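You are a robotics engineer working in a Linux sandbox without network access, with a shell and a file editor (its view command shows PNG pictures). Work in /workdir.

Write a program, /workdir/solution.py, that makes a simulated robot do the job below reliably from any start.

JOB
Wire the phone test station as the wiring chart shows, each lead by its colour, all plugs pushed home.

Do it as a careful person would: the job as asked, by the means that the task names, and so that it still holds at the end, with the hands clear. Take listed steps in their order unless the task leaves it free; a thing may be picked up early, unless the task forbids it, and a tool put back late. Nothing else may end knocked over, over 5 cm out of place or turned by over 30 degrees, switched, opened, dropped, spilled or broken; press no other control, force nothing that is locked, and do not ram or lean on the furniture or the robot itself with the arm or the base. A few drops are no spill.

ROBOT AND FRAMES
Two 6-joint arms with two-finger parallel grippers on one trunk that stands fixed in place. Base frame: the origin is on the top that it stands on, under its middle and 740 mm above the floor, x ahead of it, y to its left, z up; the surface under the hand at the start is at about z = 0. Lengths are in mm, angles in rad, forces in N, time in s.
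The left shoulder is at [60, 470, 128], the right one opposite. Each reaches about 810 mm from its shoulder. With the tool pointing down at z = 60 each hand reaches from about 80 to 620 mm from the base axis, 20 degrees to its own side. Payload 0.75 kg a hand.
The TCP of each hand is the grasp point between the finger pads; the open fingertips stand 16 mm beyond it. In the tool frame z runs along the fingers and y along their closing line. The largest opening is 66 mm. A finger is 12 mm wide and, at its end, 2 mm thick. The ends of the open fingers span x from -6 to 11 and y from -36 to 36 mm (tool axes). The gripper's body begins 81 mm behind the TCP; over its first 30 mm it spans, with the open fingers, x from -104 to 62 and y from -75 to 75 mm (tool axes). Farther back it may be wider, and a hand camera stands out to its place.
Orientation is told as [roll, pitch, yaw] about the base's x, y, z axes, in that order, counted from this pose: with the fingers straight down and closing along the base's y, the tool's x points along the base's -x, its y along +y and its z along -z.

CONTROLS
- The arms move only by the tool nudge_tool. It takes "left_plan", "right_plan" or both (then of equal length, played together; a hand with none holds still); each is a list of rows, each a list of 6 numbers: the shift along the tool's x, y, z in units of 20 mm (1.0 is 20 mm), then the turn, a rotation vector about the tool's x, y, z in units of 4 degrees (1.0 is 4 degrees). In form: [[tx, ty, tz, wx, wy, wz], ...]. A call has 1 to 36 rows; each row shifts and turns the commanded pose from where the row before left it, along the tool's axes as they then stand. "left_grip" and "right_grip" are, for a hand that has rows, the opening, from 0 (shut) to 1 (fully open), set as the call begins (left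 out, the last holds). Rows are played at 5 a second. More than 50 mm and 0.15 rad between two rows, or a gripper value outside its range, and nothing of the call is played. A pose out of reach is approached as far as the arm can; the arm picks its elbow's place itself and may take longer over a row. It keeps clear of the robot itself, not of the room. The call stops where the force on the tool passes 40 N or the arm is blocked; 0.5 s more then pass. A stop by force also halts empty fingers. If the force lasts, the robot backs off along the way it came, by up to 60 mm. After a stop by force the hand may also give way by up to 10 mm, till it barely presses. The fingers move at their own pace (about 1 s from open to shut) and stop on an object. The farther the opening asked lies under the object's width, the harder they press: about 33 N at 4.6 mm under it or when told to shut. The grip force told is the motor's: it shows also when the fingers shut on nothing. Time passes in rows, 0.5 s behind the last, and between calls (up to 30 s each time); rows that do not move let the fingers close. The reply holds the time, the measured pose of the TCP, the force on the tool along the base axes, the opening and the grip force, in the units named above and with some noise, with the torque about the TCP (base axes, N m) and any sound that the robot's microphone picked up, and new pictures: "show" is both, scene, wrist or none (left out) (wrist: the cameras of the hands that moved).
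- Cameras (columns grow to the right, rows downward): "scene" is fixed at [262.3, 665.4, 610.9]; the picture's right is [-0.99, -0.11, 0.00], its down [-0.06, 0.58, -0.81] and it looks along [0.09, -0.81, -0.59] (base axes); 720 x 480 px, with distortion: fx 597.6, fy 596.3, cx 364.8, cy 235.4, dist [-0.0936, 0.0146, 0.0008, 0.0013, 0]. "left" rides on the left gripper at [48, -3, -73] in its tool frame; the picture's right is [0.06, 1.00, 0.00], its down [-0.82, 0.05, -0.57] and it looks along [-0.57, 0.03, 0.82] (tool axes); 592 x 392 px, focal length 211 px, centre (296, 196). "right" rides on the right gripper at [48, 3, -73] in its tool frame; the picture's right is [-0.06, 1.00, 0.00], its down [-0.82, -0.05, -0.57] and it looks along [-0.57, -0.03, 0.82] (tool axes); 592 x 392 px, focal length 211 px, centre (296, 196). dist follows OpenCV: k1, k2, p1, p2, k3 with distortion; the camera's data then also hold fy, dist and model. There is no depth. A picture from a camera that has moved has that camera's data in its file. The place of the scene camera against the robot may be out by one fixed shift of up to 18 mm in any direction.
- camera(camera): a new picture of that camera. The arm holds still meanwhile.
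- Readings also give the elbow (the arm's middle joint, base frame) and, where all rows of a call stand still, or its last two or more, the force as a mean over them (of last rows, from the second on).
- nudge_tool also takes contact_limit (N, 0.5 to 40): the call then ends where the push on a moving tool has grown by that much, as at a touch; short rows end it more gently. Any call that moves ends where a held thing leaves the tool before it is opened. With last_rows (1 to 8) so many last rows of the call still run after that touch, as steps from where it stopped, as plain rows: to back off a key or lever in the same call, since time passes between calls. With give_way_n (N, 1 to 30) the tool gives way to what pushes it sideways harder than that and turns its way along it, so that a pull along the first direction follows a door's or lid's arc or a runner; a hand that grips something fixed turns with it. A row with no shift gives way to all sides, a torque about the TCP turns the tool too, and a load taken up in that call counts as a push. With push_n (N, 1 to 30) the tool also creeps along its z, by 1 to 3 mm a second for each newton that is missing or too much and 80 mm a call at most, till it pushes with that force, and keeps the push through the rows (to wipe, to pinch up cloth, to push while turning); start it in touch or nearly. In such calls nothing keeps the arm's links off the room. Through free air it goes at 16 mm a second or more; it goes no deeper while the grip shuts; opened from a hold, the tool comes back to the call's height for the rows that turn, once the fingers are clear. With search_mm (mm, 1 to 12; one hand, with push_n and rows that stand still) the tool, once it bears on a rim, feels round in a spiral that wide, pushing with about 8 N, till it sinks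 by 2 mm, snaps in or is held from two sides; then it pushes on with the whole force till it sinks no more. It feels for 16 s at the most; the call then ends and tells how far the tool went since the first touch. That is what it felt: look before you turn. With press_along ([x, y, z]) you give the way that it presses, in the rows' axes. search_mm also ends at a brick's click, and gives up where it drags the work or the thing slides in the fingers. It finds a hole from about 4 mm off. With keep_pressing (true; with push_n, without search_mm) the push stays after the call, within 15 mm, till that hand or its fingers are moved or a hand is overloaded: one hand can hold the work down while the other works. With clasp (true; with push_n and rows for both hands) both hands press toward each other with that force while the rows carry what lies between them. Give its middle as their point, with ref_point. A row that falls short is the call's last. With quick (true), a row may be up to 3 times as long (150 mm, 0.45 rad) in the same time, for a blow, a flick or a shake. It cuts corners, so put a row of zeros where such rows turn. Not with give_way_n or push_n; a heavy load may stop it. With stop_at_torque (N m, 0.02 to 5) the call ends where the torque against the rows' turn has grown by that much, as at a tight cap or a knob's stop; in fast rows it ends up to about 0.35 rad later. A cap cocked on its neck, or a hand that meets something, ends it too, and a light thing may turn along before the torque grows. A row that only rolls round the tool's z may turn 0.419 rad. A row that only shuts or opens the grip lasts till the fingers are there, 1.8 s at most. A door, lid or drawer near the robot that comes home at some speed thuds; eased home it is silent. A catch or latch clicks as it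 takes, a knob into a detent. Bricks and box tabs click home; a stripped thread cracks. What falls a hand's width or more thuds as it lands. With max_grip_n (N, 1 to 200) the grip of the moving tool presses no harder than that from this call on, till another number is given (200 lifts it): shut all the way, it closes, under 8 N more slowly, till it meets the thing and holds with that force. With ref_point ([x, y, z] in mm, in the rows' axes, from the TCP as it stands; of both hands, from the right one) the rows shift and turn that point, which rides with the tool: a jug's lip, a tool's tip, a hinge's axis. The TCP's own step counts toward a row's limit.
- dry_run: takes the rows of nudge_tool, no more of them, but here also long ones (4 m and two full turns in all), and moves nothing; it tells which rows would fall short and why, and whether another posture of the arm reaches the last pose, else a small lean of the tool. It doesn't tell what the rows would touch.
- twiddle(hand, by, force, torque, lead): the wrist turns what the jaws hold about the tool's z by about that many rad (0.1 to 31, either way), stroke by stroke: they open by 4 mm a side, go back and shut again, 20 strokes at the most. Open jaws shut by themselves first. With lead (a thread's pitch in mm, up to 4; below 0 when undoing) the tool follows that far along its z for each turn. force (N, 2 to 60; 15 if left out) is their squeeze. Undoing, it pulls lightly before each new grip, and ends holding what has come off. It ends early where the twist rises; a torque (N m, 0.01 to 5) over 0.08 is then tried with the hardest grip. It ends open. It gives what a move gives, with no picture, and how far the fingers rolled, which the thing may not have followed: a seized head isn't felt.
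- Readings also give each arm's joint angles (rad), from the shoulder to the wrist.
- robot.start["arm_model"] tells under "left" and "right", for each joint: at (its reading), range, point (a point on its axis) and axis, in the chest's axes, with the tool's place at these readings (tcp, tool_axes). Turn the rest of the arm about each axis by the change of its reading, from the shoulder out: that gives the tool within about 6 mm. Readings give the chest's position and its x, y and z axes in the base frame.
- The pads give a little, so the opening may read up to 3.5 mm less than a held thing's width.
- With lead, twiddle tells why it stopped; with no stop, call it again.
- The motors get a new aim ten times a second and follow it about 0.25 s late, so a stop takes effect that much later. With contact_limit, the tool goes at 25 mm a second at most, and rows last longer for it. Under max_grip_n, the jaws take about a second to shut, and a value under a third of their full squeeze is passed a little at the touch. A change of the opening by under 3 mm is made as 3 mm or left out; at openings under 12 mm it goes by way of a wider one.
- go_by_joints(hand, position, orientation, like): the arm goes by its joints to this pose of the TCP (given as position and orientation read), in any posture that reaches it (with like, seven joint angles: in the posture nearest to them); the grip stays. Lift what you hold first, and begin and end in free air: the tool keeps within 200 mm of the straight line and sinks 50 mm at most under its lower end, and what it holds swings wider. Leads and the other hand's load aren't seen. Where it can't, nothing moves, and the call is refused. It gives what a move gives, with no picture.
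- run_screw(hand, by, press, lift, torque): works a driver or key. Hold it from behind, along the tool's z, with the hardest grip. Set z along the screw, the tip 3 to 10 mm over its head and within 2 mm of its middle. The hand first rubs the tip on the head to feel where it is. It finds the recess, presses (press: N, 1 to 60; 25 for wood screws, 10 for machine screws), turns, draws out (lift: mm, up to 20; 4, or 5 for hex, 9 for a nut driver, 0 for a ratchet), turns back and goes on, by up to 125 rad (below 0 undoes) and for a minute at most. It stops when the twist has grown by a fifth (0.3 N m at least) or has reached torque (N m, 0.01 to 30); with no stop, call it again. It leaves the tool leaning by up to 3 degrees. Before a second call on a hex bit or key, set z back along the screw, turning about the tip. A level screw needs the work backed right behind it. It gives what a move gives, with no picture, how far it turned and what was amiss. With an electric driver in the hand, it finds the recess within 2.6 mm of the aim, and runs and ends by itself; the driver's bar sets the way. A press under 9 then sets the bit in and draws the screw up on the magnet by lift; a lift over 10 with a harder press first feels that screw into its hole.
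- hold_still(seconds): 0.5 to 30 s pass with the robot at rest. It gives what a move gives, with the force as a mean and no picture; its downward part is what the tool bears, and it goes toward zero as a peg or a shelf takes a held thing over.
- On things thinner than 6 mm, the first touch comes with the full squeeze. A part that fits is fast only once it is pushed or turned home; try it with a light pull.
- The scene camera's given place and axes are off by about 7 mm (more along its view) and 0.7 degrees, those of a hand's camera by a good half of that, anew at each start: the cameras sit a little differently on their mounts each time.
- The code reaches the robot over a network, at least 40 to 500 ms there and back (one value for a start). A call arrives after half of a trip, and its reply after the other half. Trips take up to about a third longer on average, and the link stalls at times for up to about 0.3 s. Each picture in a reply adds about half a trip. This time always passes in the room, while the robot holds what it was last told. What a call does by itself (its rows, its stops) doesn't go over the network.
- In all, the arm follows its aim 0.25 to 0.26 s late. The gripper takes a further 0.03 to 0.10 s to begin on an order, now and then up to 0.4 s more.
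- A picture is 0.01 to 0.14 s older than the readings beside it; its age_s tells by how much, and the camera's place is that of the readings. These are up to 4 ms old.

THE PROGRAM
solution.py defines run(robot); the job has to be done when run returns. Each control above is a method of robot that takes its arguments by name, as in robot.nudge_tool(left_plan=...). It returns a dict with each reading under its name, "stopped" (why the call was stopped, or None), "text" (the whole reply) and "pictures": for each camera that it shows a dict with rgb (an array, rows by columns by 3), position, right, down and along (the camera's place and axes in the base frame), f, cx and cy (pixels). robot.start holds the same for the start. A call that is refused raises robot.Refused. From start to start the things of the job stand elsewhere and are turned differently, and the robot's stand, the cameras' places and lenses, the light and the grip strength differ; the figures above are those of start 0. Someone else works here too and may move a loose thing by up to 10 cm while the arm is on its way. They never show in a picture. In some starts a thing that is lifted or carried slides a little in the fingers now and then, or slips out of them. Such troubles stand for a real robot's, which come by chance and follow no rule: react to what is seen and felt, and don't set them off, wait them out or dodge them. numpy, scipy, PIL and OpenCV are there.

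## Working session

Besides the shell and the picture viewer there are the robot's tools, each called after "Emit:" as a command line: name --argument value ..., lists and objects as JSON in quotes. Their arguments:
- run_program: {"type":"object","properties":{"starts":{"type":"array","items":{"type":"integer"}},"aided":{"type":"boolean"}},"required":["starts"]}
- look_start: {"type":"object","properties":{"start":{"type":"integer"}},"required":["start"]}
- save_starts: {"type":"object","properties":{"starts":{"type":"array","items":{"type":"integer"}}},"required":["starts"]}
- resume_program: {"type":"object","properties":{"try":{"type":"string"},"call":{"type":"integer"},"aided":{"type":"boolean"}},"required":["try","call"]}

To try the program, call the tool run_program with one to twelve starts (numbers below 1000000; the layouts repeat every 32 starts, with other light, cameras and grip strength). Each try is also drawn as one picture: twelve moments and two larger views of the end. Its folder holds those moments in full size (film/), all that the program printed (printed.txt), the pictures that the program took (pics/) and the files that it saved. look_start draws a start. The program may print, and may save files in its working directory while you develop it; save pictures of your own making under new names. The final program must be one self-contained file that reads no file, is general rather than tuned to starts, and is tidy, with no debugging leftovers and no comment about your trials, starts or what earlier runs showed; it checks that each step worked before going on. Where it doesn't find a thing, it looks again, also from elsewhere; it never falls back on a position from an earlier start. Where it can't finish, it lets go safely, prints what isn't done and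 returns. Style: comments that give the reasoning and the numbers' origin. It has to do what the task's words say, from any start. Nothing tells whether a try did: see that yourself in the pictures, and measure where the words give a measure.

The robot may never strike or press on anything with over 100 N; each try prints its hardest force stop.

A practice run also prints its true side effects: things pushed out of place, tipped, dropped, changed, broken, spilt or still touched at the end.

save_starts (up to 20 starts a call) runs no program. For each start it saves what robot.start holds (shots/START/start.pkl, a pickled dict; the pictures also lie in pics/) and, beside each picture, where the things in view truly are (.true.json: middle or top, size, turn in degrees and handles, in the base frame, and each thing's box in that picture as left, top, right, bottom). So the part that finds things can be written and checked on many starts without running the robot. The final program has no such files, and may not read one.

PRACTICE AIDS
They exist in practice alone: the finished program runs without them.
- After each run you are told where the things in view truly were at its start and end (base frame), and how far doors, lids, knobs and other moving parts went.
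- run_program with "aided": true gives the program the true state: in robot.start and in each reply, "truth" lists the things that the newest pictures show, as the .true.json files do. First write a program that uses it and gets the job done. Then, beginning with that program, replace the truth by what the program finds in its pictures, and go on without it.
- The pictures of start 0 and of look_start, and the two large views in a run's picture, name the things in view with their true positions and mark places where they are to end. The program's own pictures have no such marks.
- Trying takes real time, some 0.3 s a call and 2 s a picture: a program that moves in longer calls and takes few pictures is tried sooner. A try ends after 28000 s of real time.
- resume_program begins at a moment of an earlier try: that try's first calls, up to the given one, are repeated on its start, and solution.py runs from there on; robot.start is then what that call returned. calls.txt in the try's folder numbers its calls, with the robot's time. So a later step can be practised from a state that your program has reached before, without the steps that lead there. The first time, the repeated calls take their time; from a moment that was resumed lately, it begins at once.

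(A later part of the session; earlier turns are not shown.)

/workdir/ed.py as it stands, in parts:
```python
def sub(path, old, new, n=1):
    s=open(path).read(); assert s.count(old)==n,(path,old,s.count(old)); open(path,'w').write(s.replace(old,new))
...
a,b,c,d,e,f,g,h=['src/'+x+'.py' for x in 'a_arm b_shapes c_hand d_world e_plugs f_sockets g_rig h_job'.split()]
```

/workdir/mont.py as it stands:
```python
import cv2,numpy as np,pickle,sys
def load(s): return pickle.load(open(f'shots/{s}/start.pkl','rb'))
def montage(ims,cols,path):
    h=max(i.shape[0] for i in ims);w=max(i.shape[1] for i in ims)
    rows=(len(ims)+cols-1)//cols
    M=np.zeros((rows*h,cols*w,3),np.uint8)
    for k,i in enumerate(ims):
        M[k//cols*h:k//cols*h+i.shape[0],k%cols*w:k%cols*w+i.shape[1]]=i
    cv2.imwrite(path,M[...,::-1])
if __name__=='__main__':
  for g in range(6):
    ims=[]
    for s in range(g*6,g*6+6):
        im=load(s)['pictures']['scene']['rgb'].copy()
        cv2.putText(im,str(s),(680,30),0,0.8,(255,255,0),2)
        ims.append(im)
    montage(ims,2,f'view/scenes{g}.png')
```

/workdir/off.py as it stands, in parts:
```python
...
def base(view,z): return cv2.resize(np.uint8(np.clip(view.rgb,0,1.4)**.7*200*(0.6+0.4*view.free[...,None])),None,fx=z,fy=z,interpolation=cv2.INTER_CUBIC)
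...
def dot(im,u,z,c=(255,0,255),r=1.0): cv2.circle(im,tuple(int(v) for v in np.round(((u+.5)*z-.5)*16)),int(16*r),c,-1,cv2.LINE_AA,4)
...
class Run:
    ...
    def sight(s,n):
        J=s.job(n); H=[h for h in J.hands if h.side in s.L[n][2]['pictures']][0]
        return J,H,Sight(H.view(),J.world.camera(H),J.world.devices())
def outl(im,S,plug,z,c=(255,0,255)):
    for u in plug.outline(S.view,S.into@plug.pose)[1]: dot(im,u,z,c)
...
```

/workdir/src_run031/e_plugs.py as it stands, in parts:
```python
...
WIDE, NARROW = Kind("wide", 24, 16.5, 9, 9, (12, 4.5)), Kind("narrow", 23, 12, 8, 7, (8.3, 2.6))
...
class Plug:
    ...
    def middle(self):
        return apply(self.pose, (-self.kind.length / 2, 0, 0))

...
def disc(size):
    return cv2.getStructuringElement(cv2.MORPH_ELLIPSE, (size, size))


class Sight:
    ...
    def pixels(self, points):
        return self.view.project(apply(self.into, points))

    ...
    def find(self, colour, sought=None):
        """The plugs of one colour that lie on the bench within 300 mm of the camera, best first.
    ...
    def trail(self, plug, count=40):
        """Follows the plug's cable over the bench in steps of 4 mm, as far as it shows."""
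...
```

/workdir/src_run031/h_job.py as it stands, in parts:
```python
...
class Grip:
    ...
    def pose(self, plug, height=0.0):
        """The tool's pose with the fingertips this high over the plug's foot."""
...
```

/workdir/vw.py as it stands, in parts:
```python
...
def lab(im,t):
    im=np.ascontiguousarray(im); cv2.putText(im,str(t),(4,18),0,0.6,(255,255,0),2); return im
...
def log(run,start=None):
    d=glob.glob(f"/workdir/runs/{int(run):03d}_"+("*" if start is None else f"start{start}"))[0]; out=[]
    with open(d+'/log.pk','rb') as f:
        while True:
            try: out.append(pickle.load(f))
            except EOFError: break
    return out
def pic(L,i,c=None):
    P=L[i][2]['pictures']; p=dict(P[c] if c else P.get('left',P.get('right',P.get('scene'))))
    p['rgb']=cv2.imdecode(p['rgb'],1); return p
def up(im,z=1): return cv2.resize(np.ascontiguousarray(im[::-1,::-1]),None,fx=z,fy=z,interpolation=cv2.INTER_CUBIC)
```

```bash
cd /workdir && cat src/e_plugs.py
```

```text
# ---------------------------------------------------------------- plugs and cables

RELIEF, CABLE = 10.0, 3.5       # the strain relief's length and the cable's thickness


class Kind:
    """A size of plug. Its frame: the middle of the body's front, x along the nose, z up."""

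    def __init__(self, name, length, width, height, nose, nose_size):
        self.name, self.length, self.width, self.height, self.nose = name, length, width, height, nose
        self.low, self.high = np.array([-length, -width / 2, -height / 2]), np.array([0, width / 2, height / 2])
        # Corner points of the body, less its rounding, and of the strain relief.
        ring = np.array([[0, np.cos(a), np.sin(a)] for a in np.arange(12) * np.pi / 6])
        self.parts = [np.vstack([lattice(*zip(self.low + cut, self.high - cut)) for cut in 0.8 * (1 - np.eye(3))]),
                      np.vstack([3.25 * ring - length * X, 2.25 * ring - (length + RELIEF) * X])]
        self.nose_corners = lattice((0, nose), *[(-half, half) for half in np.array(nose_size) / 2])

    def edges(self, colour):
        """The body's edges and those of the strain relief, which tapers from 6.5 to 4.5 mm."""
        parts = [box_edges(self.low, self.high, 1.2, colour, (8, 6, 2))]
        for back, radius in ((3, 2.95), (5, 2.75), (7, 2.55), (9, 2.35)):
            spot = (-self.length - back, 0, 0)
            parts += [edge(spot, spot, a, b, radius, colour, 1) for a in (Y, -Y) for b in (Z, -Z)]
        return np.vstack(parts)


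WIDE, NARROW = Kind("wide", 24, 16.5, 9, 9, (12, 4.5)), Kind("narrow", 23, 12, 8, 7, (8.3, 2.6))
LEADS = {"yellow": YELLOW, "black": DARK, "red": RED, "blue": BLUE}
PLUG_EDGES = {(colour, kind): kind.edges(LEADS[colour]) for colour in LEADS for kind in (WIDE, NARROW)}


class Plug:
    def __init__(self, colour, kind, pose, merit=1.0):
        self.colour, self.kind, self.pose, self.merit = colour, kind, pose, merit

    @property
    def middle(self):
        return apply(self.pose, (-self.kind.length / 2, 0, 0))

    @property
    def heading(self):
        return np.arctan2(self.pose[1, 0], self.pose[0, 0])

    @property
    def foot(self):
        """A level frame under the body's front."""
        depth = np.abs(self.pose[2, 1:3]) @ self.kind.high[1:]
        return frame(about_z(self.heading), (*self.pose[:2, 3], self.middle[2] - depth))

    @property
    def on_bench(self):
        """Whether it is on the bench, and not up in a socket."""
        return self.foot[2, 3] < 20

    @property
    def level(self):
        """The axes of its foot, in its own axes."""
        return self.pose[:3, :3].T @ about_z(self.heading)

    @property
    def pitch(self):
        """By how much its tail is raised."""
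        return -np.arcsin(self.pose[2, 0])

    def lying(self, pitch, roll):
        """The plug on the same spot of the bench, as its cable may hold it: tail raised, and rolled."""
        axes = about_z(self.heading) @ turn(Y * pitch) @ turn(X * roll)
        lowest = (np.vstack([self.kind.nose_corners, self.kind.parts[0]]) @ axes[2]).min()
        return self.at(frame(axes, (*(self.middle + axes[:, 0] * self.kind.length / 2)[:2], -lowest)))

    def at(self, pose, merit=1.0):
        return Plug(self.colour, self.kind, pose, merit)

    def outline(self, view, pose):
        """The outline at this pose in the camera's frame, less what the plug itself covers."""
        edges, kind = PLUG_EDGES[self.colour, self.kind], self.kind
        rows, points, pixels, normals = view.outline(edges, pose)
        eye = invert(pose)[:3, 3]
        beyond = points + 60 * (points - eye) / np.linalg.norm(points - eye, axis=1)[:, None]
        relief = edges[rows, 9] > 2
        clear = np.where(relief, ~hidden(beyond, eye, kind.low - 0.8, kind.high + 0.8),
                         ~hidden(beyond, eye, np.array([-kind.length - 40, -3.6, -3.6]),
                                 np.array([-kind.length, 3.6, 3.6])))
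        return points[clear], pixels[clear], normals[clear]


def likeness(rgb, colour):
    """From 0 to 1, how much each pixel has a lead's colour."""
    red, green, blue = np.moveaxis(rgb, -1, 0)
    top = rgb.max(-1)
    if colour == "black":
        return np.clip((0.68 - top) / 0.3, 0, 1) * np.clip(2 - 5 * (top - rgb.min(-1)) / (top + 0.15), 0, 1)
    lead = {"yellow": np.minimum(red, green) - blue, "red": red - np.maximum(green, blue),
            "blue": blue - np.maximum(red, green)}[colour]
    return np.clip((lead / (top + 0.15) - 0.08) / 0.27, 0, 1)


def disc(size):
    return cv2.getStructuringElement(cv2.MORPH_ELLIPSE, (size, size))


class Sight:
    """What a picture shows of the leads, given the camera's pose."""

    def __init__(self, view, camera, devices):
        self.view, self.camera, self.into = view, camera, invert(camera)
        self.like = {colour: np.float32(likeness(view.rgb, colour)) for colour in LEADS}
        rays = np.c_[(lattice(*(np.arange(0, n, 2) for n in view.size)) - view.centre) / view.f,
                     np.ones(view.size.prod() // 4)] @ camera[:3, :3].T
        bench = rays[:, 2] < -0.1
        ground = camera[:3, 3] + rays * (camera[2, 3] / np.maximum(-rays[:, 2], 0.1))[:, None]
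        for name, pose in devices.items():
            bench &= ~hidden(apply(invert(pose), ground), apply(invert(pose), camera[:3, 3]),
                             DEVICES[name].low * [1, 1, 0] - 3, DEVICES[name].high + 3)
        self.bench = view.free * np.kron(bench.reshape(view.size // 2).T, np.ones((2, 2), np.float32))
        # Shadows and the mat are dark too, but broader than any plug.
        black = self.like["black"] - cv2.morphologyEx(self.like["black"] * self.bench, cv2.MORPH_OPEN, np.ones((41, 41)))
        self.slim = {colour: like * self.bench for colour, like in {**self.like, "black": black}.items()}
        self.leads = {**self.slim, "black": 2 * self.slim["black"] - 1}

    def pixels(self, points):
        return self.view.project(apply(self.into, points))

    def read(self, image, points):
        return self.view.sample(self.pixels(points), image)

    def foreign(self, colour):
        """Where other leads lie on the bench."""
        others = np.max([like for other, like in self.leads.items() if other != colour], 0)
        return np.uint8((others > 0.5) & (others > self.like[colour]))

    def past_others(self, colour):
        """The picture less what other leads cover, with their blurred rims."""
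        return self.view.without(cv2.dilate(cv2.morphologyEx(self.foreign(colour), cv2.MORPH_OPEN, disc(3)), disc(3)))

    def slide(self, view, plug, shifts):
        """Slides the outline by these shifts in the plug's axes, to where it best parts the
        lead's colour from the rest."""
        local, like = self.into @ plug.pose, self.like[plug.colour]
        points, _, normals = plug.outline(view, local)
        pixels = view.project(apply(local, points + shifts[:, None]))
        step = max(1.3, 1.5 * view.f / max(local[2, 3], 20)) * normals
        contrast = (view.sample(pixels - step, like) - view.sample(pixels + step, like)) * view.sees(pixels)
        score = contrast.sum(1) / max(len(points), 1)
        return plug.at(plug.pose @ shifted(np.eye(4), shifts[score.argmax()]), score.max())

    def fit(self, view, plug, doubt, reaches=(3, 2, 2), first=None):
        """Fits a plug's pose to its edges, beginning at `first`. The rows of `doubt` are the
        ways in which it may be off, in its own axes. The merit is the share of edges that fit."""
        known, start = np.linalg.inv(doubt.T @ doubt), self.into @ plug.pose
        change = np.zeros(6) if first is None else gap(np.eye(4), invert(plug.pose) @ first.pose)
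        for reach in reaches:
            points, pixels, normals = plug.outline(view, start @ moved(np.eye(4), change))
            visible = view.sees(pixels)
            if visible.sum() < 6:
                return plug.at(plug.pose, 0.0)
            targets, found = view.find_edges(pixels, normals, np.tile(LEADS[plug.colour], (len(points), 1)), reach, 0.04)
            for scale in (reach, reach / 2):
                now = start @ moved(np.eye(4), change)
                off, slope = view.misfit(apply(now, points), targets, normals)
                slope = slope @ now[:3, :3]
                slope = np.c_[slope, np.cross(points, slope)]
                weights = found * robust(off, scale) / 0.6 ** 2
                change = change - np.linalg.solve(known + slope.T * weights @ slope, known @ change + slope.T * weights @ off)
        return plug.at(plug.pose @ moved(np.eye(4), change), np.sum(found & (np.abs(off) < 0.9)) / visible.sum())

    def judge(self, view, plug):
        """From 0 to 1: colour inside the outline, none outside it, and a cable that leaves at the back."""
        local, like = self.into @ plug.pose, self.like[plug.colour]
        points, pixels, normals = plug.outline(view, local)
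        step = max(1.3, 1.2 * view.f / max(local[2, 3], 20)) * normals
        seen = view.sees(pixels + step)
        if len(seen) == 0 or seen.mean() < 0.35 or self.view.sees(pixels + step).mean() < 0.55:
            return plug.at(plug.pose, 0.0)
        contrast = (view.sample(pixels - step, like) - view.sample(pixels + step, like))[seen].mean()
        fan = np.radians(np.arange(-40, 41, 8))[:, None, None]
        cable = (-plug.kind.length - RELIEF, 0, -1.5) + np.array([3, 7, 11, 15])[:, None] * (np.sin(fan) * Y - np.cos(fan) * X)
        cable = view.project(apply(local, cable @ turn(X * -np.arctan2(*plug.pose[2, 1:3])).T))
        tail = np.where(view.sees(cable), view.sample(cable, like), 0.5).mean(1).max()
        return plug.at(plug.pose, contrast * (0.6 + 0.4 * min(1.0, tail / 0.6)) * (1 + plug.merit) / 2
                       * min(1.0, 0.65 + 0.5 * seen.mean()))

    def find(self, colour, sought=None):
        """The plugs of one colour that lie on the bench within 300 mm of the camera, best first.
        If no other kind than `sought` is to be expected, it is also looked for on its side."""
        view = self.past_others(colour)
        eye, steps = self.camera[:3, 3], np.arange(-270, 270, 1.5)
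        grid = lattice(eye[0] + steps, eye[1] + steps, [6]).reshape(len(steps), -1, 3)
        near = np.linalg.norm(grid - eye, axis=-1) < 300
        flat = np.float32(self.read(self.slim[colour], grid) * near)
        covered = self.read(self.view.free - view.free, grid)
        flat = np.maximum(flat, np.minimum(cv2.morphologyEx(flat, cv2.MORPH_CLOSE, disc(9)), covered))
        # A body fills a 7 mm square, which no cable does, but not much of a 45 mm square.
        thick = cv2.GaussianBlur(cv2.erode(flat, np.ones((5, 5))), (0, 0), 3) - cv2.blur(flat, (31, 31)) * 0.6
        peaks = np.argwhere((thick > 0.05) & (thick >= cv2.dilate(thick, np.ones((15, 15)))))
        shifts, doubt = lattice(np.arange(-8, 8.1, 2), np.arange(-4.5, 4.6, 1.5), [0]), np.diag([5, 5, 0.3, 0.03, 0.02, 0.3])
        plugs = []
        self.dbg = flat, thick, peaks  # DEV
        for i, j in sorted(peaks, key=lambda peak: -thick[tuple(peak)])[:12]:
            trials = []
            for kind, roll in [(WIDE, 0), (NARROW, 0)] + [(sought, np.pi / 2)] * (sought is not None):
                plug = Plug(colour, kind, along(kind.length / 2)).lying(0, roll)
                slid = [self.slide(view, plug.at(frame(about_z(heading), (*grid[i, j, :2], 0)) @ plug.pose), shifts @ plug.level.T)
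                        for heading in np.radians(np.arange(0, 360, 10))]
                best = int(np.argmax([plug.merit for plug in slid]))
                opposite = max((slid[(best + k) % 36] for k in (17, 18, 19)), key=lambda plug: plug.merit)
                fits = [self.judge(view, self.fit(view, one, doubt @ np.kron(np.eye(2), plug.level.T))) for one in (slid[best], opposite)]
                trials.append(max(fits, key=lambda plug: plug.merit))
                trials[-1].merit -= 0.05 * roll
            # Where another lead hides one side, the picture doesn't tell the kind, and both are kept.
            plugs += [plug for plug in trials if plug.merit > max(trial.merit for trial in trials) - 0.1]
        return sorted(plugs, key=lambda plug: -plug.merit)

    def track(self, plug, reach, height, tilt=0.04):
        """Finds a plug again within `reach` of where it was seen; `height` and `tilt` are the doubts in those."""
        view, steps = self.past_others(plug.colour), np.arange(-reach, reach + 0.1, 1.0)
        slid = self.slide(view, plug, lattice(steps, steps, [0]) @ plug.level.T)
        doubt = np.diag([3, 3, height, tilt * 1.3, tilt * 0.7, 0.08]) @ np.kron(np.eye(2), plug.level.T)
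        return self.judge(view, self.fit(view, slid, doubt, (4, 3, 2, 2)))

    def from_behind(self, plug):
        """Finds a plug again in a slanting view, which also shows whether it lies flat."""
        best = self.track(plug, 14, 0.3)
        if best.merit < 0.7 and plug.on_bench:
            tilted = max((self.track(plug.lying(pitch, roll), 14, 0.3, 0.15)
                          for pitch in (0, 0.25, 0.5) for roll in (0, -0.7, 0.7, np.pi / 2)), key=lambda plug: plug.merit)
            if tilted.merit > best.merit + 0.15:
                return tilted
        return best

    def in_socket(self, plug):
        """Finds a plug that is home at this pose, or stands out from there by up to its nose's length.
        A tug from the side may have left it some 10 degrees askew."""
        view, shifts = self.past_others(plug.colour), lattice(np.arange(-plug.kind.nose - 1, 1.1, 0.5), (-1, 0, 1), [0])
        slid = max((self.slide(view, plug.at(plug.pose @ frame(about_z(yaw), (0, 0, 0))), shifts)
                    for yaw in np.linspace(-0.2, 0.2, 5)), key=lambda plug: plug.merit)
        return self.judge(view, self.fit(view, slid, np.diag([2, 1, 0.2, 0.02, 0.02, 0.05])))

    def share(self, plug):
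        """How much of the place of a plug's top has its colour, as far as other leads leave it bare."""
        kind, view = plug.kind, self.past_others(plug.colour)
        top = lattice(np.arange(-kind.length, -3), np.arange(2, kind.width - 1) - kind.width / 2, [kind.height / 2])
        pixels = self.pixels(apply(plug.pose, top))
        seen = view.sees(pixels)
        return view.sample(pixels, self.like[plug.colour])[seen].mean() if seen.mean() > 0.3 else None

    def between_pads(self, plug):
        """Fits a held plug, first by its silhouette and then by its edges. The pads let it shift
        along them and pitch, and its stiff cable may have lifted its tail by 20 degrees."""
        local, kind = self.into @ plug.pose, plug.kind
        corner = np.int32(self.view.project(apply(local, (-14, 0, 0)))) - 50
        window = np.s_[corner[1]:corner[1] + 100, corner[0]:corner[0] + 100]
        # Black shows only against the bench.
        view = self.past_others(plug.colour).without(1 - self.bench if plug.colour == "black" else 0 * self.bench)
        evidence = ((2 * self.like[plug.colour] - 1) * view.free)[window]
        # The cable goes on where the strain relief ends, so a stripe as wide as it tells nothing.
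        stripe = self.view.project(apply(local, lattice((-14, -45), (-2, 2), [0]))) - corner
        cv2.fillConvexPoly(evidence, cv2.convexHull(np.int32(np.round(stripe))), 0)
        evidence = cv2.resize(evidence, None, fx=4, fy=4)
        # The picture tells only the shift across the line of sight. It is shared out between
        # x and z by how unsure each is, about 2 and 1 mm.
        across = np.cross(apply(invert(plug.pose), self.camera[:3, 3]) + 10 * X, Y)
        across /= np.linalg.norm(across)
        shift = across * [4, 0, 1]
        ways = np.array([np.r_[shift / (shift @ across), 0, 0, 0], np.r_[0, 0, -4, 0, 1, 0] * 0.07])

        def score(change, dark_nose):
            shape = np.zeros(evidence.shape, np.uint8)
            for part, mark in zip([kind.nose_corners, *kind.parts], (2, 1, 1)):
                pixels = self.view.project(apply(local @ moved(np.eye(4), change), part)) - corner
                cv2.fillConvexPoly(shape, cv2.convexHull(np.int32(np.round(4 * pixels + 1.5))), mark)
            total = evidence[shape == 1].sum() + dark_nose * np.maximum(evidence[shape == 2], 0).sum()
            return total / 16 - 2 * np.sum((change[[0, 2, 4]] / [2, 1.2, 0.2]) ** 2)

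        doubt, fits = np.vstack([ways, np.diag([0.05, 0.4, 0.05, 0.01, 0.001, 0.015])]), []
        # The metal nose is bright or dark with what it mirrors, so it may pass for black.
        for dark_nose in {False, plug.colour == "black"}:
            best = max(lattice(np.arange(-7, 7.1), np.arange(-7, 9)) @ ways, key=lambda change: score(change, dark_nose))
            for step in (0.4, 0.15):
                best = max(best + lattice(*[np.arange(-2, 3) * step] * 2) @ ways, key=lambda change: score(change, dark_nose))
            fits.append(self.fit(view, plug.at(plug.pose @ moved(np.eye(4), best)), doubt, (2, 2)))
        return max(fits[::-1], key=lambda plug: plug.merit)

    def tilt(self, plug):
        """By how much a plug that is held by two corners is rolled about its length."""
        view, shifts = self.past_others(plug.colour), lattice(np.arange(-4, 4.1), [0], np.arange(-3, 3.1))

        def merit(roll):
            slid = self.slide(view, plug.at(plug.pose @ frame(turn(X * roll), (0, 0, 0))), shifts @ turn(X * roll))
            return slid.merit + self.fit(view, slid, np.diag([1, 0.3, 1, 0.05, 0.15, 0.03]), (2, 2)).merit

        return max(np.radians(np.arange(-45, 46, 15)), key=merit)

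    def trail(self, plug, count=40):
        """Follows the plug's cable over the bench in steps of 4 mm, as far as it shows."""
        own = np.where(self.bench > 0, np.maximum(self.like[plug.colour], 0.4 * self.foreign(plug.colour)), 0.4)
        own = cv2.GaussianBlur(np.float32(own), (0, 0), 1.2)
        paths = np.array([[[*apply(plug.pose, (2 - plug.kind.length - RELIEF, 0, 0))[:2], 2.5]]])
        headings, totals, bends = np.array([plug.heading + np.pi]), np.zeros(1), np.linspace(-0.3, 0.3, 7)
        for _ in range(count):
            headings = (headings[:, None] + bends).ravel()
            paths = np.repeat(paths, len(bends), 0)
            ends = paths[:, -1] + 4 * np.c_[np.cos(headings), np.sin(headings), 0 * headings]
            totals = (totals[:, None] - 4 * bends ** 2).ravel() + self.read(own, ends)
            order = np.argsort(-totals)
            # Of paths that have come to the same place and heading, only the best goes on.
            _, firsts = np.unique(np.round(np.c_[ends[:, :2] / 0.7, headings / 0.1])[order], axis=0, return_index=True)
            best = order[np.sort(firsts)[:120]]
            paths, headings, totals = np.concatenate([paths, ends[:, None]], 1)[best], headings[best], totals[best]
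        lost = np.flatnonzero(np.convolve(self.read(own, paths[0]) < 0.25, np.ones(2), "valid") > 1)
        return paths[0][:max(2, lost[0])] if len(lost) else paths[0]

    def cable_near(self, spot, colour, reach):
        """A frame on the bench, moved up to `reach` sideways and turned onto the nearest cable of this colour; or None."""
        streak = cv2.GaussianBlur(self.slim[colour], (0, 0), 1.2)
        line = lattice(np.arange(-10, 10.1, 2), [0], [CABLE / 2])
        ways = lattice(np.arange(-reach, reach + 0.1, 0.5), np.linspace(-0.6, 0.6, 13))
        spots = [spot @ frame(about_z(yaw), (0, aside, 0)) for aside, yaw in ways]
        shares = self.read(streak, np.array([apply(one, line) for one in spots])).mean(1)
        best = np.argmax(shares - np.abs(ways) @ (0.005, 0.1))
        return spots[best] if shares[best] > 0.6 else None

    def crossings(self, upper, lower):
        """The spots where one lead lies on another, and so cuts the other's streak in two."""
        strongest = np.max([*self.slim.values(), 0.6 + 0 * self.bench], 0)
        streaks = {colour: np.uint8(slim >= strongest) for colour, slim in self.slim.items()}
        # What keeps close to the coloured leads may be their shadow, unless it is darker than shadows get.
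        shade = cv2.dilate(np.max([streaks[colour] for colour in LEADS if colour != "black"], 0), disc(15))
        shade[self.view.rgb.max(-1) < 0.3] = 0

        def parted(colour, streak):
            count, pieces, sizes, _ = cv2.connectedComponentsWithStats(streak)
            clear = (self.slim[colour] > 0.85) & (shade * (colour == "black") == 0) & (pieces > 0)
            return pieces, sizes[:, 4], np.bincount(pieces[clear], minlength=count) > 30

        # A plug hides what merely lies beside it, so only the cable counts.
        blobs, sizes, sure = parted(upper, streaks[upper] & 1 - cv2.dilate(cv2.erode(streaks[upper], disc(9)), disc(17)))
        cable = (sure & (sizes > 60))[blobs]
        pieces, sizes, sure = parted(lower, streaks[lower])
        distances = {k: cv2.distanceTransform(np.uint8(pieces != k), cv2.DIST_L2, 3) for k in range(1, len(sizes)) if sizes[k] > 25}
        spots = []
        for one, other in itertools.combinations(distances, 2):
            if sure[one] or sure[other]:
                span = np.where(cable, np.maximum(distances[one], distances[other]), np.inf)
                pixel = np.unravel_index(span.argmin(), span.shape)[::-1]
                ray = self.camera[:3, :3] @ np.r_[(pixel - self.view.centre) / self.view.f, 1]
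                way = ray * (CABLE - self.camera[2, 3]) / ray[2]
                if span.min() < 13 and np.linalg.norm(way) < 260:
                    spots.append(self.camera[:3, 3] + way)
        return spots

    def clutter(self, plug=None, trail=None):
        """Where the picture shows any lead, less this plug and the first stretch of its cable."""
        if plug is None:
            return np.float32(np.max(list(self.leads.values()), 0) > 0.5)
        kind, own = plug.kind, np.zeros(self.bench.shape, np.uint8)
        for front, back, half in ((kind.nose + 1.5, 0, kind.width / 2), (1.5, -kind.length - 1.5, kind.width / 2 + 1.5),
                                  (0, -kind.length - RELIEF - 2, 5)):
            corners = apply(plug.pose, lattice((front, back), (-half, half), (-kind.height / 2, kind.height / 2)))
            cv2.fillConvexPoly(own, cv2.convexHull(np.int32(np.round(self.pixels(corners)))), 1)
        for start, end, depth in zip(trail, trail[1:], apply(self.into, trail)[:, 2]):
            ends = np.int32(np.round(self.pixels(np.array([start, end]))))
            cv2.line(own, *map(tuple, ends.tolist()), 1, int(2 * CABLE * self.view.f / max(depth, 40)) + 1)
        foreign = self.foreign(plug.colour)
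        if plug.colour != "black":
            # The plug's own nose and shadow are dark, but they don't reach on beyond it as a black cable does.
            black = np.uint8(self.leads["black"] > 0.5)
            count, labels = cv2.connectedComponents(black)
            stray = np.bincount(labels[(own == 0) & (black > 0)], minlength=count) < 40
            foreign[stray[labels] & (black > 0)] = 0
        return np.float32((foreign > 0) | (self.leads[plug.colour] > 0.5) & (own == 0))
```

```bash
cd /workdir && cat off.py vw.py | head -120; cat > ks.py <<'E'
from off import *
cases=[(31,44,157),(31,44,175),(31,44,190),(31,44,205),(31,76,145),(31,76,160),(30,42,38),(30,48,339),(30,48,389),(30,48,416),(30,48,498),(29,36,270),(29,36,302),(29,36,433),(29,56,438),(29,86,548),(29,86,575),(31,44,323)]
ims=[]
for r,s,n in cases:
    L=log(r,s)
    while not L[n][2].get('pictures'): n-=1
    im=up(pic(L,n)['rgb']); im=np.uint8((im/255.)**0.7*255)
    ims.append(lab(im[100:392,120:470].copy(),f"{r}/{s}/{n}"))
montage(ims,4,'view/a.png')
E
python3 ks.py
```

```text
import glob
exec(''.join(open(f).read() for f in sorted(glob.glob('/workdir/src/[a-y]_*.py'))))
from vw import log,pic,up,lab,crop,montage,load
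import time
note=print
np.set_printoptions(suppress=True,precision=2,linewidth=220)
class Fake:
    def __init__(s,o): s.start=o
def dec(o):
    o=dict(o);o['pictures']={c:{**p,'rgb':cv2.imdecode(p['rgb'],1)} for c,p in o['pictures'].items()};return o
def base(view,z): return cv2.resize(np.uint8(np.clip(view.rgb,0,1.4)**.7*200*(0.6+0.4*view.free[...,None])),None,fx=z,fy=z,interpolation=cv2.INTER_CUBIC)
def draw(W,hand,view,z=2,im=None):
    im=base(view,z);p=W.match(view,W.camera(hand),W.devices(),2)[0]
    for u in view.project(apply(invert(W.camera(hand))@W.station,p)): dot(im,u,z)
    return im
def dot(im,u,z,c=(255,0,255),r=1.0): cv2.circle(im,tuple(int(v) for v in np.round(((u+.5)*z-.5)*16)),int(16*r),c,-1,cv2.LINE_AA,4)
class Replay:
    """plays a logged run back to the program, whatever it asks for"""
    Refused=RuntimeError
    def __init__(s,L): s.L=L;s.n=0;s.start=dec(L[0][2])
    def __getattr__(s,name):
        def f(**k):
            s.n+=1
            if s.n>=len(s.L): raise StopIteration
            assert s.L[s.n][0]==name,(s.n,name,s.L[s.n][0])
            o=s.L[s.n][2]
            return dec(o) if o.get('pictures') else o
        return f
def deg(g): return np.r_[g[:3], np.degrees(g[3:])]
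import pickle
exec('def _restore'+open('/workdir/dev.py').read().split('def _restore')[1].split('def _getattr')[0])
def states(run,start):
    out={}
    with open(glob.glob(f'/workdir/runs/{run:03d}_start{start}')[0]+'/states.pk','rb') as f:
        while True:
            try: n,s=pickle.load(f); out[n]=s
            except EOFError: return out
class Run:
    def __init__(s,run,start): s.L=log(run,start); s.S=states(run,start)
    def job(s,n):
        R=Fake(None); R.n=n; o=s.L[n][2]; return _restore(R,s.S[n],dec(o) if o.get('pictures') else o)
    def sight(s,n):
        J=s.job(n); H=[h for h in J.hands if h.side in s.L[n][2]['pictures']][0]
        return J,H,Sight(H.view(),J.world.camera(H),J.world.devices())
def outl(im,S,plug,z,c=(255,0,255)):
    for u in plug.outline(S.view,S.into@plug.pose)[1]: dot(im,u,z,c)
def grey(a,z): return cv2.resize(np.uint8(np.clip(a,0,1)*255)[...,None].repeat(3,2),None,fx=z,fy=z,interpolation=cv2.INTER_NEAREST)
import cv2,numpy as np,pickle,sys
from mont import montage,load
def pics(run):
    L=pickle.load(open(f'runs/{run}/log.pkl','rb'))
    return L
def crop(im,cx,cy,w,h,z):
    im=cv2.getRectSubPix(im,(w,h),(cx,cy))
    return cv2.resize(im,None,fx=z,fy=z,interpolation=cv2.INTER_CUBIC)
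def lab(im,t):
    im=np.ascontiguousarray(im); cv2.putText(im,str(t),(4,18),0,0.6,(255,255,0),2); return im
def camR(p): return np.stack([p['right'],p['down'],p['along']],1)
def proj(p,X):
    Y=(np.asarray(X,float)-p['position'])@camR(p)
    return np.stack([p['cx']+p['f']*Y[...,0]/Y[...,2],p['cy']+p['f']*Y[...,1]/Y[...,2]],-1)
def back(p,u,v,z):
    d=camR(p)@np.array([(u-p['cx'])/p['f'],(v-p['cy'])/p['f'],1])
    return p['position']+d*(z-p['position'][2])/d[2]
import glob,os
def log(run,start=None):
    d=glob.glob(f"/workdir/runs/{int(run):03d}_"+("*" if start is None else f"start{start}"))[0]; out=[]
    with open(d+'/log.pk','rb') as f:
        while True:
            try: out.append(pickle.load(f))
            except EOFError: break
    return out
def pic(L,i,c=None):
    P=L[i][2]['pictures']; p=dict(P[c] if c else P.get('left',P.get('right',P.get('scene'))))
    p['rgb']=cv2.imdecode(p['rgb'],1); return p
def up(im,z=1): return cv2.resize(np.ascontiguousarray(im[::-1,::-1]),None,fx=z,fy=z,interpolation=cv2.INTER_CUBIC)
```

View /workdir/view/a.png

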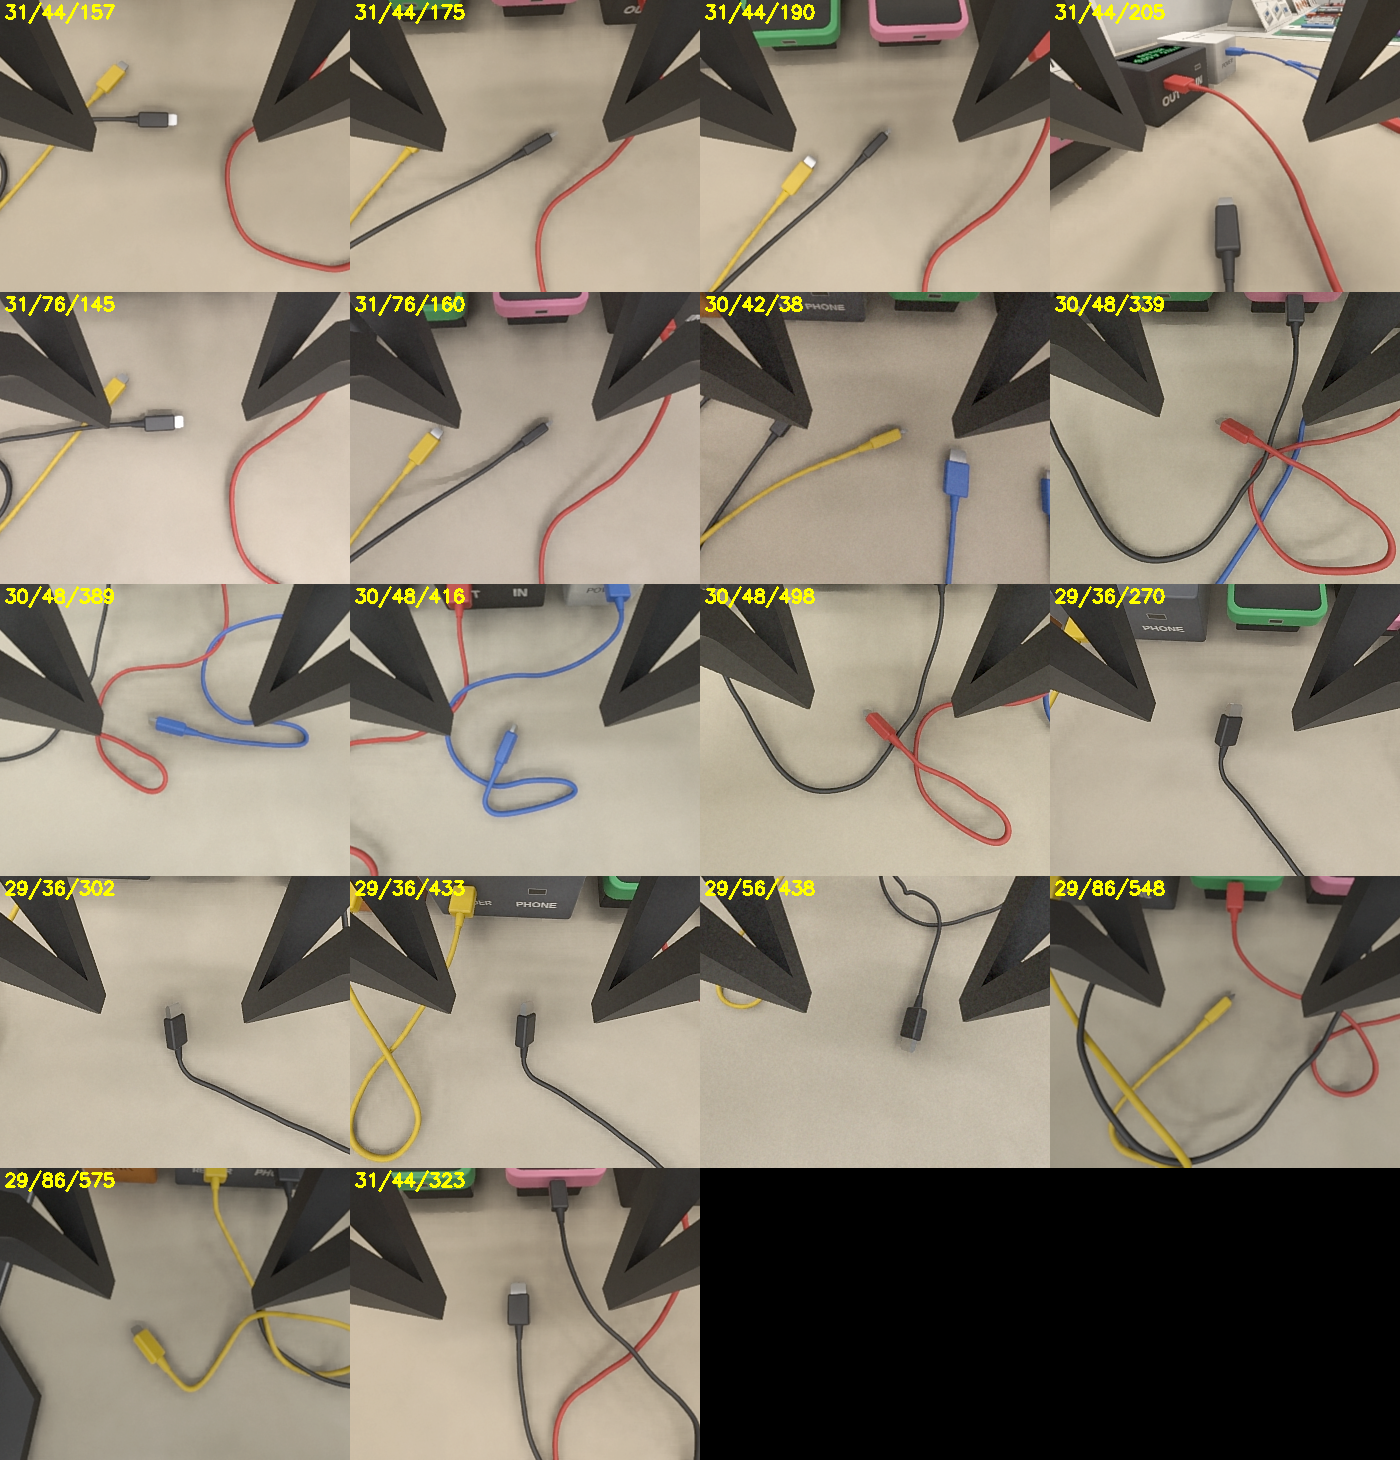

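```bash
cd /workdir && cat > t1.py <<'E'
from off import *
R=Run(31,86)
for n in (396,400,402,422):
    J,H,S=R.sight(n)
    P=S.find('yellow',NARROW)
    flat,thick,peaks=S.dbg
    print(n,[(p.kind.name,p.middle.round(),round(p.merit,2)) for p in P],[(tuple(p),round(thick[tuple(p)],2)) for p in peaks])
    t2=cv2.GaussianBlur(cv2.erode(flat, disc(5)), (0, 0), 3) - cv2.blur(flat, (31, 31)) * 0.6
    pk=np.argwhere((t2 > 0.0) & (t2 >= cv2.dilate(t2, np.ones((15, 15)))))
    print('   disc',[(tuple(p.tolist()),round(float(t2[tuple(p)]),2),round(float(thick[tuple(p)]),2)) for p in pk])
print(disc(5))
E
python3 t1.py; cat src/a_arm.py
```

```text
396 [] []
   disc [((191, 181), 0.24, 0.04)]
400 [] []
   disc [((190, 178), 0.24, 0.03)]
402 [] []
   disc [((191, 181), 0.23, 0.03)]
422 [] []
   disc [((190, 180), 0.23, 0.02)]
[[0 0 1 0 0]
 [1 1 1 1 1]
 [1 1 1 1 1]
 [1 1 1 1 1]
 [0 0 1 0 0]]
import copy
import itertools

import cv2
import numpy as np
from scipy.spatial.transform import Rotation

# ---------------------------------------------------------------- geometry

FINGERS_DOWN = np.diag([-1.0, 1.0, -1.0])   # the tool's axes at orientation [0, 0, 0]


def turn(vector):
    return cv2.Rodrigues(np.asarray(vector, float))[0]


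def turn_vector(matrix):
    return Rotation.from_matrix(matrix).as_rotvec()


def about_z(angle):
    return turn([0, 0, angle])


def tool_axes(heading, lean):
    """Fingers that close level, across `heading`, and point `lean` rad ahead of straight down."""
    return about_z(heading) @ turn([0, -lean, 0]) @ FINGERS_DOWN


def frame(axes, origin):
    pose = np.eye(4)
    pose[:3, :3], pose[:3, 3] = axes, origin
    return pose


def invert(pose):
    return frame(pose[:3, :3].T, -pose[:3, :3].T @ pose[:3, 3])


def apply(pose, points):
    return np.asarray(points, float) @ pose[:3, :3].T + pose[:3, 3]


def shifted(pose, shift):
    return frame(pose[:3, :3], pose[:3, 3] + shift)


def along(distance):
    return shifted(np.eye(4), (distance, 0, 0))


def lattice(*ranges):
    """All points whose coordinates come from these ranges, as a list."""
    return np.stack(np.meshgrid(*ranges, indexing="ij"), -1).reshape(-1, len(ranges)).astype(float)


def gap(a, b):
    """Shift and turn, in base axes, that take pose a to pose b."""
    return np.r_[b[:3, 3] - a[:3, 3], turn_vector(b[:3, :3] @ a[:3, :3].T)]


def moved(pose, step):
    return frame(turn(step[3:]) @ pose[:3, :3], pose[:3, 3] + step[:3])


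# ---------------------------------------------------------------- arms

class Arm:
    """One arm, moved in the frame of its own readings.

    Each joint is a soft spring with dry friction: it sags, and stops a nearly fixed angle short
    of its aim. So every aim is put that far beyond the goal, joint by joint, and the sag is
    learnt from where the joints come to rest.
    """

    JOINTS = [0, 1, 3, 4, 5, 6]     # the third of the seven listed joints is fixed
    FRICTION = np.array([4.5, 9.0, 7.5, 2.5, 2.0, 3.5]) / 1000      # half the dead band measured at each joint
    STIFFNESS = np.array([75, 250, 200, 50, 100, 25])               # N m per rad, from pushes on a device

    def __init__(self, robot, side):
        self.robot, self.side = robot, side
        model = robot.start["arm_model"][side]
        chest = np.array(robot.start["chest position"])
        self.q0 = np.array(model["at"])[self.JOINTS]
        self.limits = np.array(model["range"])[self.JOINTS]
        self.points = np.array(model["point"])[self.JOINTS] + chest
        self.axes = np.array(model["axis"])[self.JOINTS]
        self.axes /= np.linalg.norm(self.axes, axis=1)[:, None]
        self.tool0 = frame(Rotation.from_matrix(np.transpose(model["tool_axes"])).as_matrix(),
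                           np.array(model["tcp"]) + chest)
        self.sag = np.zeros(6)
        self.heard = ""
        self.barred = []        # joint angles at which the robot wouldn't go on
        self.read(robot.start)
        self.aim = self.pose

    def read(self, reply):
        self.reply = reply
        axes = Rotation.from_euler("xyz", reply[self.side + "_orientation"]).as_matrix()
        self.pose = frame(axes @ FINGERS_DOWN, reply[self.side + "_position"])
        # The pose is told more finely than the joint angles, so these are worked out from it.
        told = np.array(reply[self.side + "_joint angles"])[self.JOINTS]
        self.q = self.inverse(self.pose, told)
        if self.q is None:
            self.q = told
        self.opening = reply[self.side + "_gripper_width"]
        self.force = np.array(reply.get(self.side + "_mean force") or reply[self.side + "_contact_force"])
        self.halted = reply["stopped"] or next((key for key in reply if "out of reach" in key), None)
        self.heard += str(reply.get("heard", ""))

    def forward(self, q):
        """The tool's pose and its Jacobian (shift, turn) at joint angles q."""
        link = np.eye(4)
        axes, points = np.empty((6, 3)), np.empty((6, 3))
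        for j in range(6):
            axes[j], points[j] = link[:3, :3] @ self.axes[j], apply(link, self.points[j])
            spin = turn(self.axes[j] * (q[j] - self.q0[j]))
            link = link @ frame(spin, self.points[j] - spin @ self.points[j])
        tool = link @ self.tool0
        return tool, np.vstack([np.cross(axes, tool[:3, 3] - points).T, axes.T])

    def inverse(self, pose, q):
        """Joint angles near q for this pose, or None where it is out of reach."""
        q = np.array(q, float)
        for _ in range(40):
            tool, jacobian = self.forward(q)
            step = np.linalg.lstsq(jacobian, gap(tool, pose), rcond=None)[0]
            size = np.abs(step).max()
            q += step * min(1.0, 0.3 / max(size, 1e-9))
            if size < 1e-5:
                return q
        return None

    def rows(self, poses):
        """nudge_tool rows that lead the aim through these poses."""
        rows = []
        for pose in poses:
            step = invert(self.aim) @ pose
            shift, spin = step[:3, 3], turn_vector(step[:3, :3])
            parts = int(max(np.linalg.norm(shift) / 49, np.linalg.norm(spin) / 0.147)) + 1
            for k in range(parts):
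                rows.append([float(v) for v in np.r_[turn(-spin * k / parts) @ shift / 20,
                                                     np.degrees(spin) / 4] / parts])
            self.aim = pose
        return rows

    def plan(self, goals, pace):
        """Aims for straight lines through the goals, and the way each joint turns at the end."""
        aims, pose, q, way = [], self.pose, self.q, np.zeros(6)
        for goal in goals:
            step = gap(pose, goal)
            count = int(max(np.linalg.norm(step[:3]) / pace, np.linalg.norm(step[3:]) / 0.1)) + 1
            for k in range(1, count + 1):
                ahead = self.inverse(moved(pose, step * k / count), q)
                way = np.where(np.abs(ahead - q) > 0.0006, np.sign(ahead - q), way)
                # Where the wrist has to swing far for a short step, it gets more rows for that.
                for q in np.linspace(q, ahead, int(np.abs(ahead - q).max() / 0.2) + 2)[1:]:
                    aims.append(self.forward(q + self.sag + way * self.FRICTION)[0])
            pose = goal
        return aims, q, way

    def play(self, aims, grip=None, **options):
        rows = self.rows(aims)
        if grip is not None:
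            options[self.side + "_grip"] = min(1.0, grip / 66.0)
        for first in range(0, len(rows), 36):
            last = first + 36 >= len(rows)
            given = options if last else {k: v for k, v in options.items() if k != "show"}
            self.read(self.robot.nudge_tool(**{self.side + "_plan": rows[first:first + 36]}, **given))
            if self.halted:
                # A stop sets the aim to where the arm is; out of reach, it stays where the arm could get.
                self.aim = self.pose if self.reply["stopped"] else self.forward(self.q + self.sag)[0]
                self.barred += [] if self.reply["stopped"] else [self.q]
                break

    def move(self, *goals, pace=30.0, free=True, **options):
        """Goes through the goals. Where nothing is in the way, the sag is learnt."""
        before = self.q
        aims, goal, way = self.plan(goals, pace)
        self.play(aims + aims[-1:], **options)
        if free and not self.halted and np.linalg.norm(self.force) < 6:
            short = goal - self.q
            if np.abs(short).max() < 0.05:
                # A joint that hasn't stirred tells something only if it should have.
                telling = ((self.q - before) * way > 0.002) | (short * way > 0)
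                self.sag = np.clip(self.sag + 0.7 * short * telling, -0.05, 0.05)

    def pressing(self, aim, force):
        """`aim`, changed so that the tool pushes with this force (base axes) on what holds it still.
        The joints give so unequally that an aim put straight ahead would push far to one side."""
        torques = self.forward(self.q)[1][:3].T @ force / 1000
        return self.forward(self.inverse(aim, self.q) + torques / self.STIFFNESS)[0]

    def relax(self):
        """Takes the load off the joints, so that the tool stays where it is when it comes free."""
        step = gap(self.aim, self.forward(self.q + self.sag)[0])
        self.play([moved(self.aim, step * share) for share in (0.25, 0.5, 0.75, 1, 1)])
```

```bash
cd /workdir && cat ed.py && python3 - <<'E'
from ed import *
sub(e,'''        # A body fills a 7 mm square, which no cable does, but not much of a 45 mm square.
        thick = cv2.GaussianBlur(cv2.erode(flat, np.ones((5, 5))), (0, 0), 3)''','''        # A body fills a 7 mm disc, which no cable does, but not much of a 45 mm square.
        thick = cv2.GaussianBlur(cv2.erode(flat, disc(5)), (0, 0), 3)''')
E
cat > t2.py <<'E'
from off import *
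cases=[(31,86,302,'yellow',NARROW),(31,86,316,'yellow',NARROW),(31,86,348,'yellow',NARROW),(31,86,363,'yellow',NARROW),(31,86,396,'yellow',NARROW),(30,48,389,'blue',NARROW),(30,48,416,'blue',NARROW),(30,48,498,'red',NARROW),(29,36,302,'black',WIDE),(29,36,433,'black',WIDE),(29,86,548,'yellow',NARROW),(29,86,575,'yellow',NARROW)]
ims=[];Rs={}
for r,s,n,c,k in cases:
    R=Rs.get((r,s)) or Rs.setdefault((r,s),Run(r,s))
    while not R.L[n][2].get('pictures'): n-=1
    J,H,S=R.sight(n)
    P=[p for p in S.find(c,k) if p.kind is k]
    im=base(S.view,2)
    if P:
        p=P[0]; outl(im,S,p,2)
        for u in S.pixels(S.trail(p)): dot(im,u,2,(0,255,0),2)
        print(r,s,n,p.middle.round(),round(p.merit,2),round(np.degrees(np.arctan2(*p.pose[2,1:3]))))
    im=up(im)[200:784,240:940]
    ims.append(lab(cv2.resize(im,None,fx=.5,fy=.5,interpolation=cv2.INTER_AREA),f"{r}/{s}/{n}"))
montage(ims,4,'view/a.png')
E
python3 t2.py
```

```text
def sub(path, old, new, n=1):
    s=open(path).read(); assert s.count(old)==n,(path,old,s.count(old)); open(path,'w').write(s.replace(old,new))
def cut(path,a,b,new):
    s=open(path).read(); assert s.count(a)==1,(a,s.count(a)); i=s.index(a); j=s.index(b,i) if b else len(s); open(path,'w').write(s[:i]+new+s[j:])
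a,b,c,d,e,f,g,h=['src/'+x+'.py' for x in 'a_arm b_shapes c_hand d_world e_plugs f_sockets g_rig h_job'.split()]
31 86 302 [191. 276.   4.] 0.79 -3
31 86 316 [127. 274.   6.] 0.77 90
31 86 348 [232. 255.   6.] 0.75 88
31 86 363 [206. 279.   6.] 0.6 89
31 86 396 [151. 248.   6.] 0.77 88
30 48 389 [180. -92.   4.] 0.88 -3
30 48 416 [ 219. -170.    6.] 0.7 86
30 48 498 [211.  -2.   4.] 0.84 -2
29 36 302 [190.  73.   5.] 0.76 0
29 36 433 [236. 147.   4.] 0.53 0
29 86 548 [199. 112.   6.] 0.76 92
29 86 575 [140. 296.   4.] 0.73 -1
```

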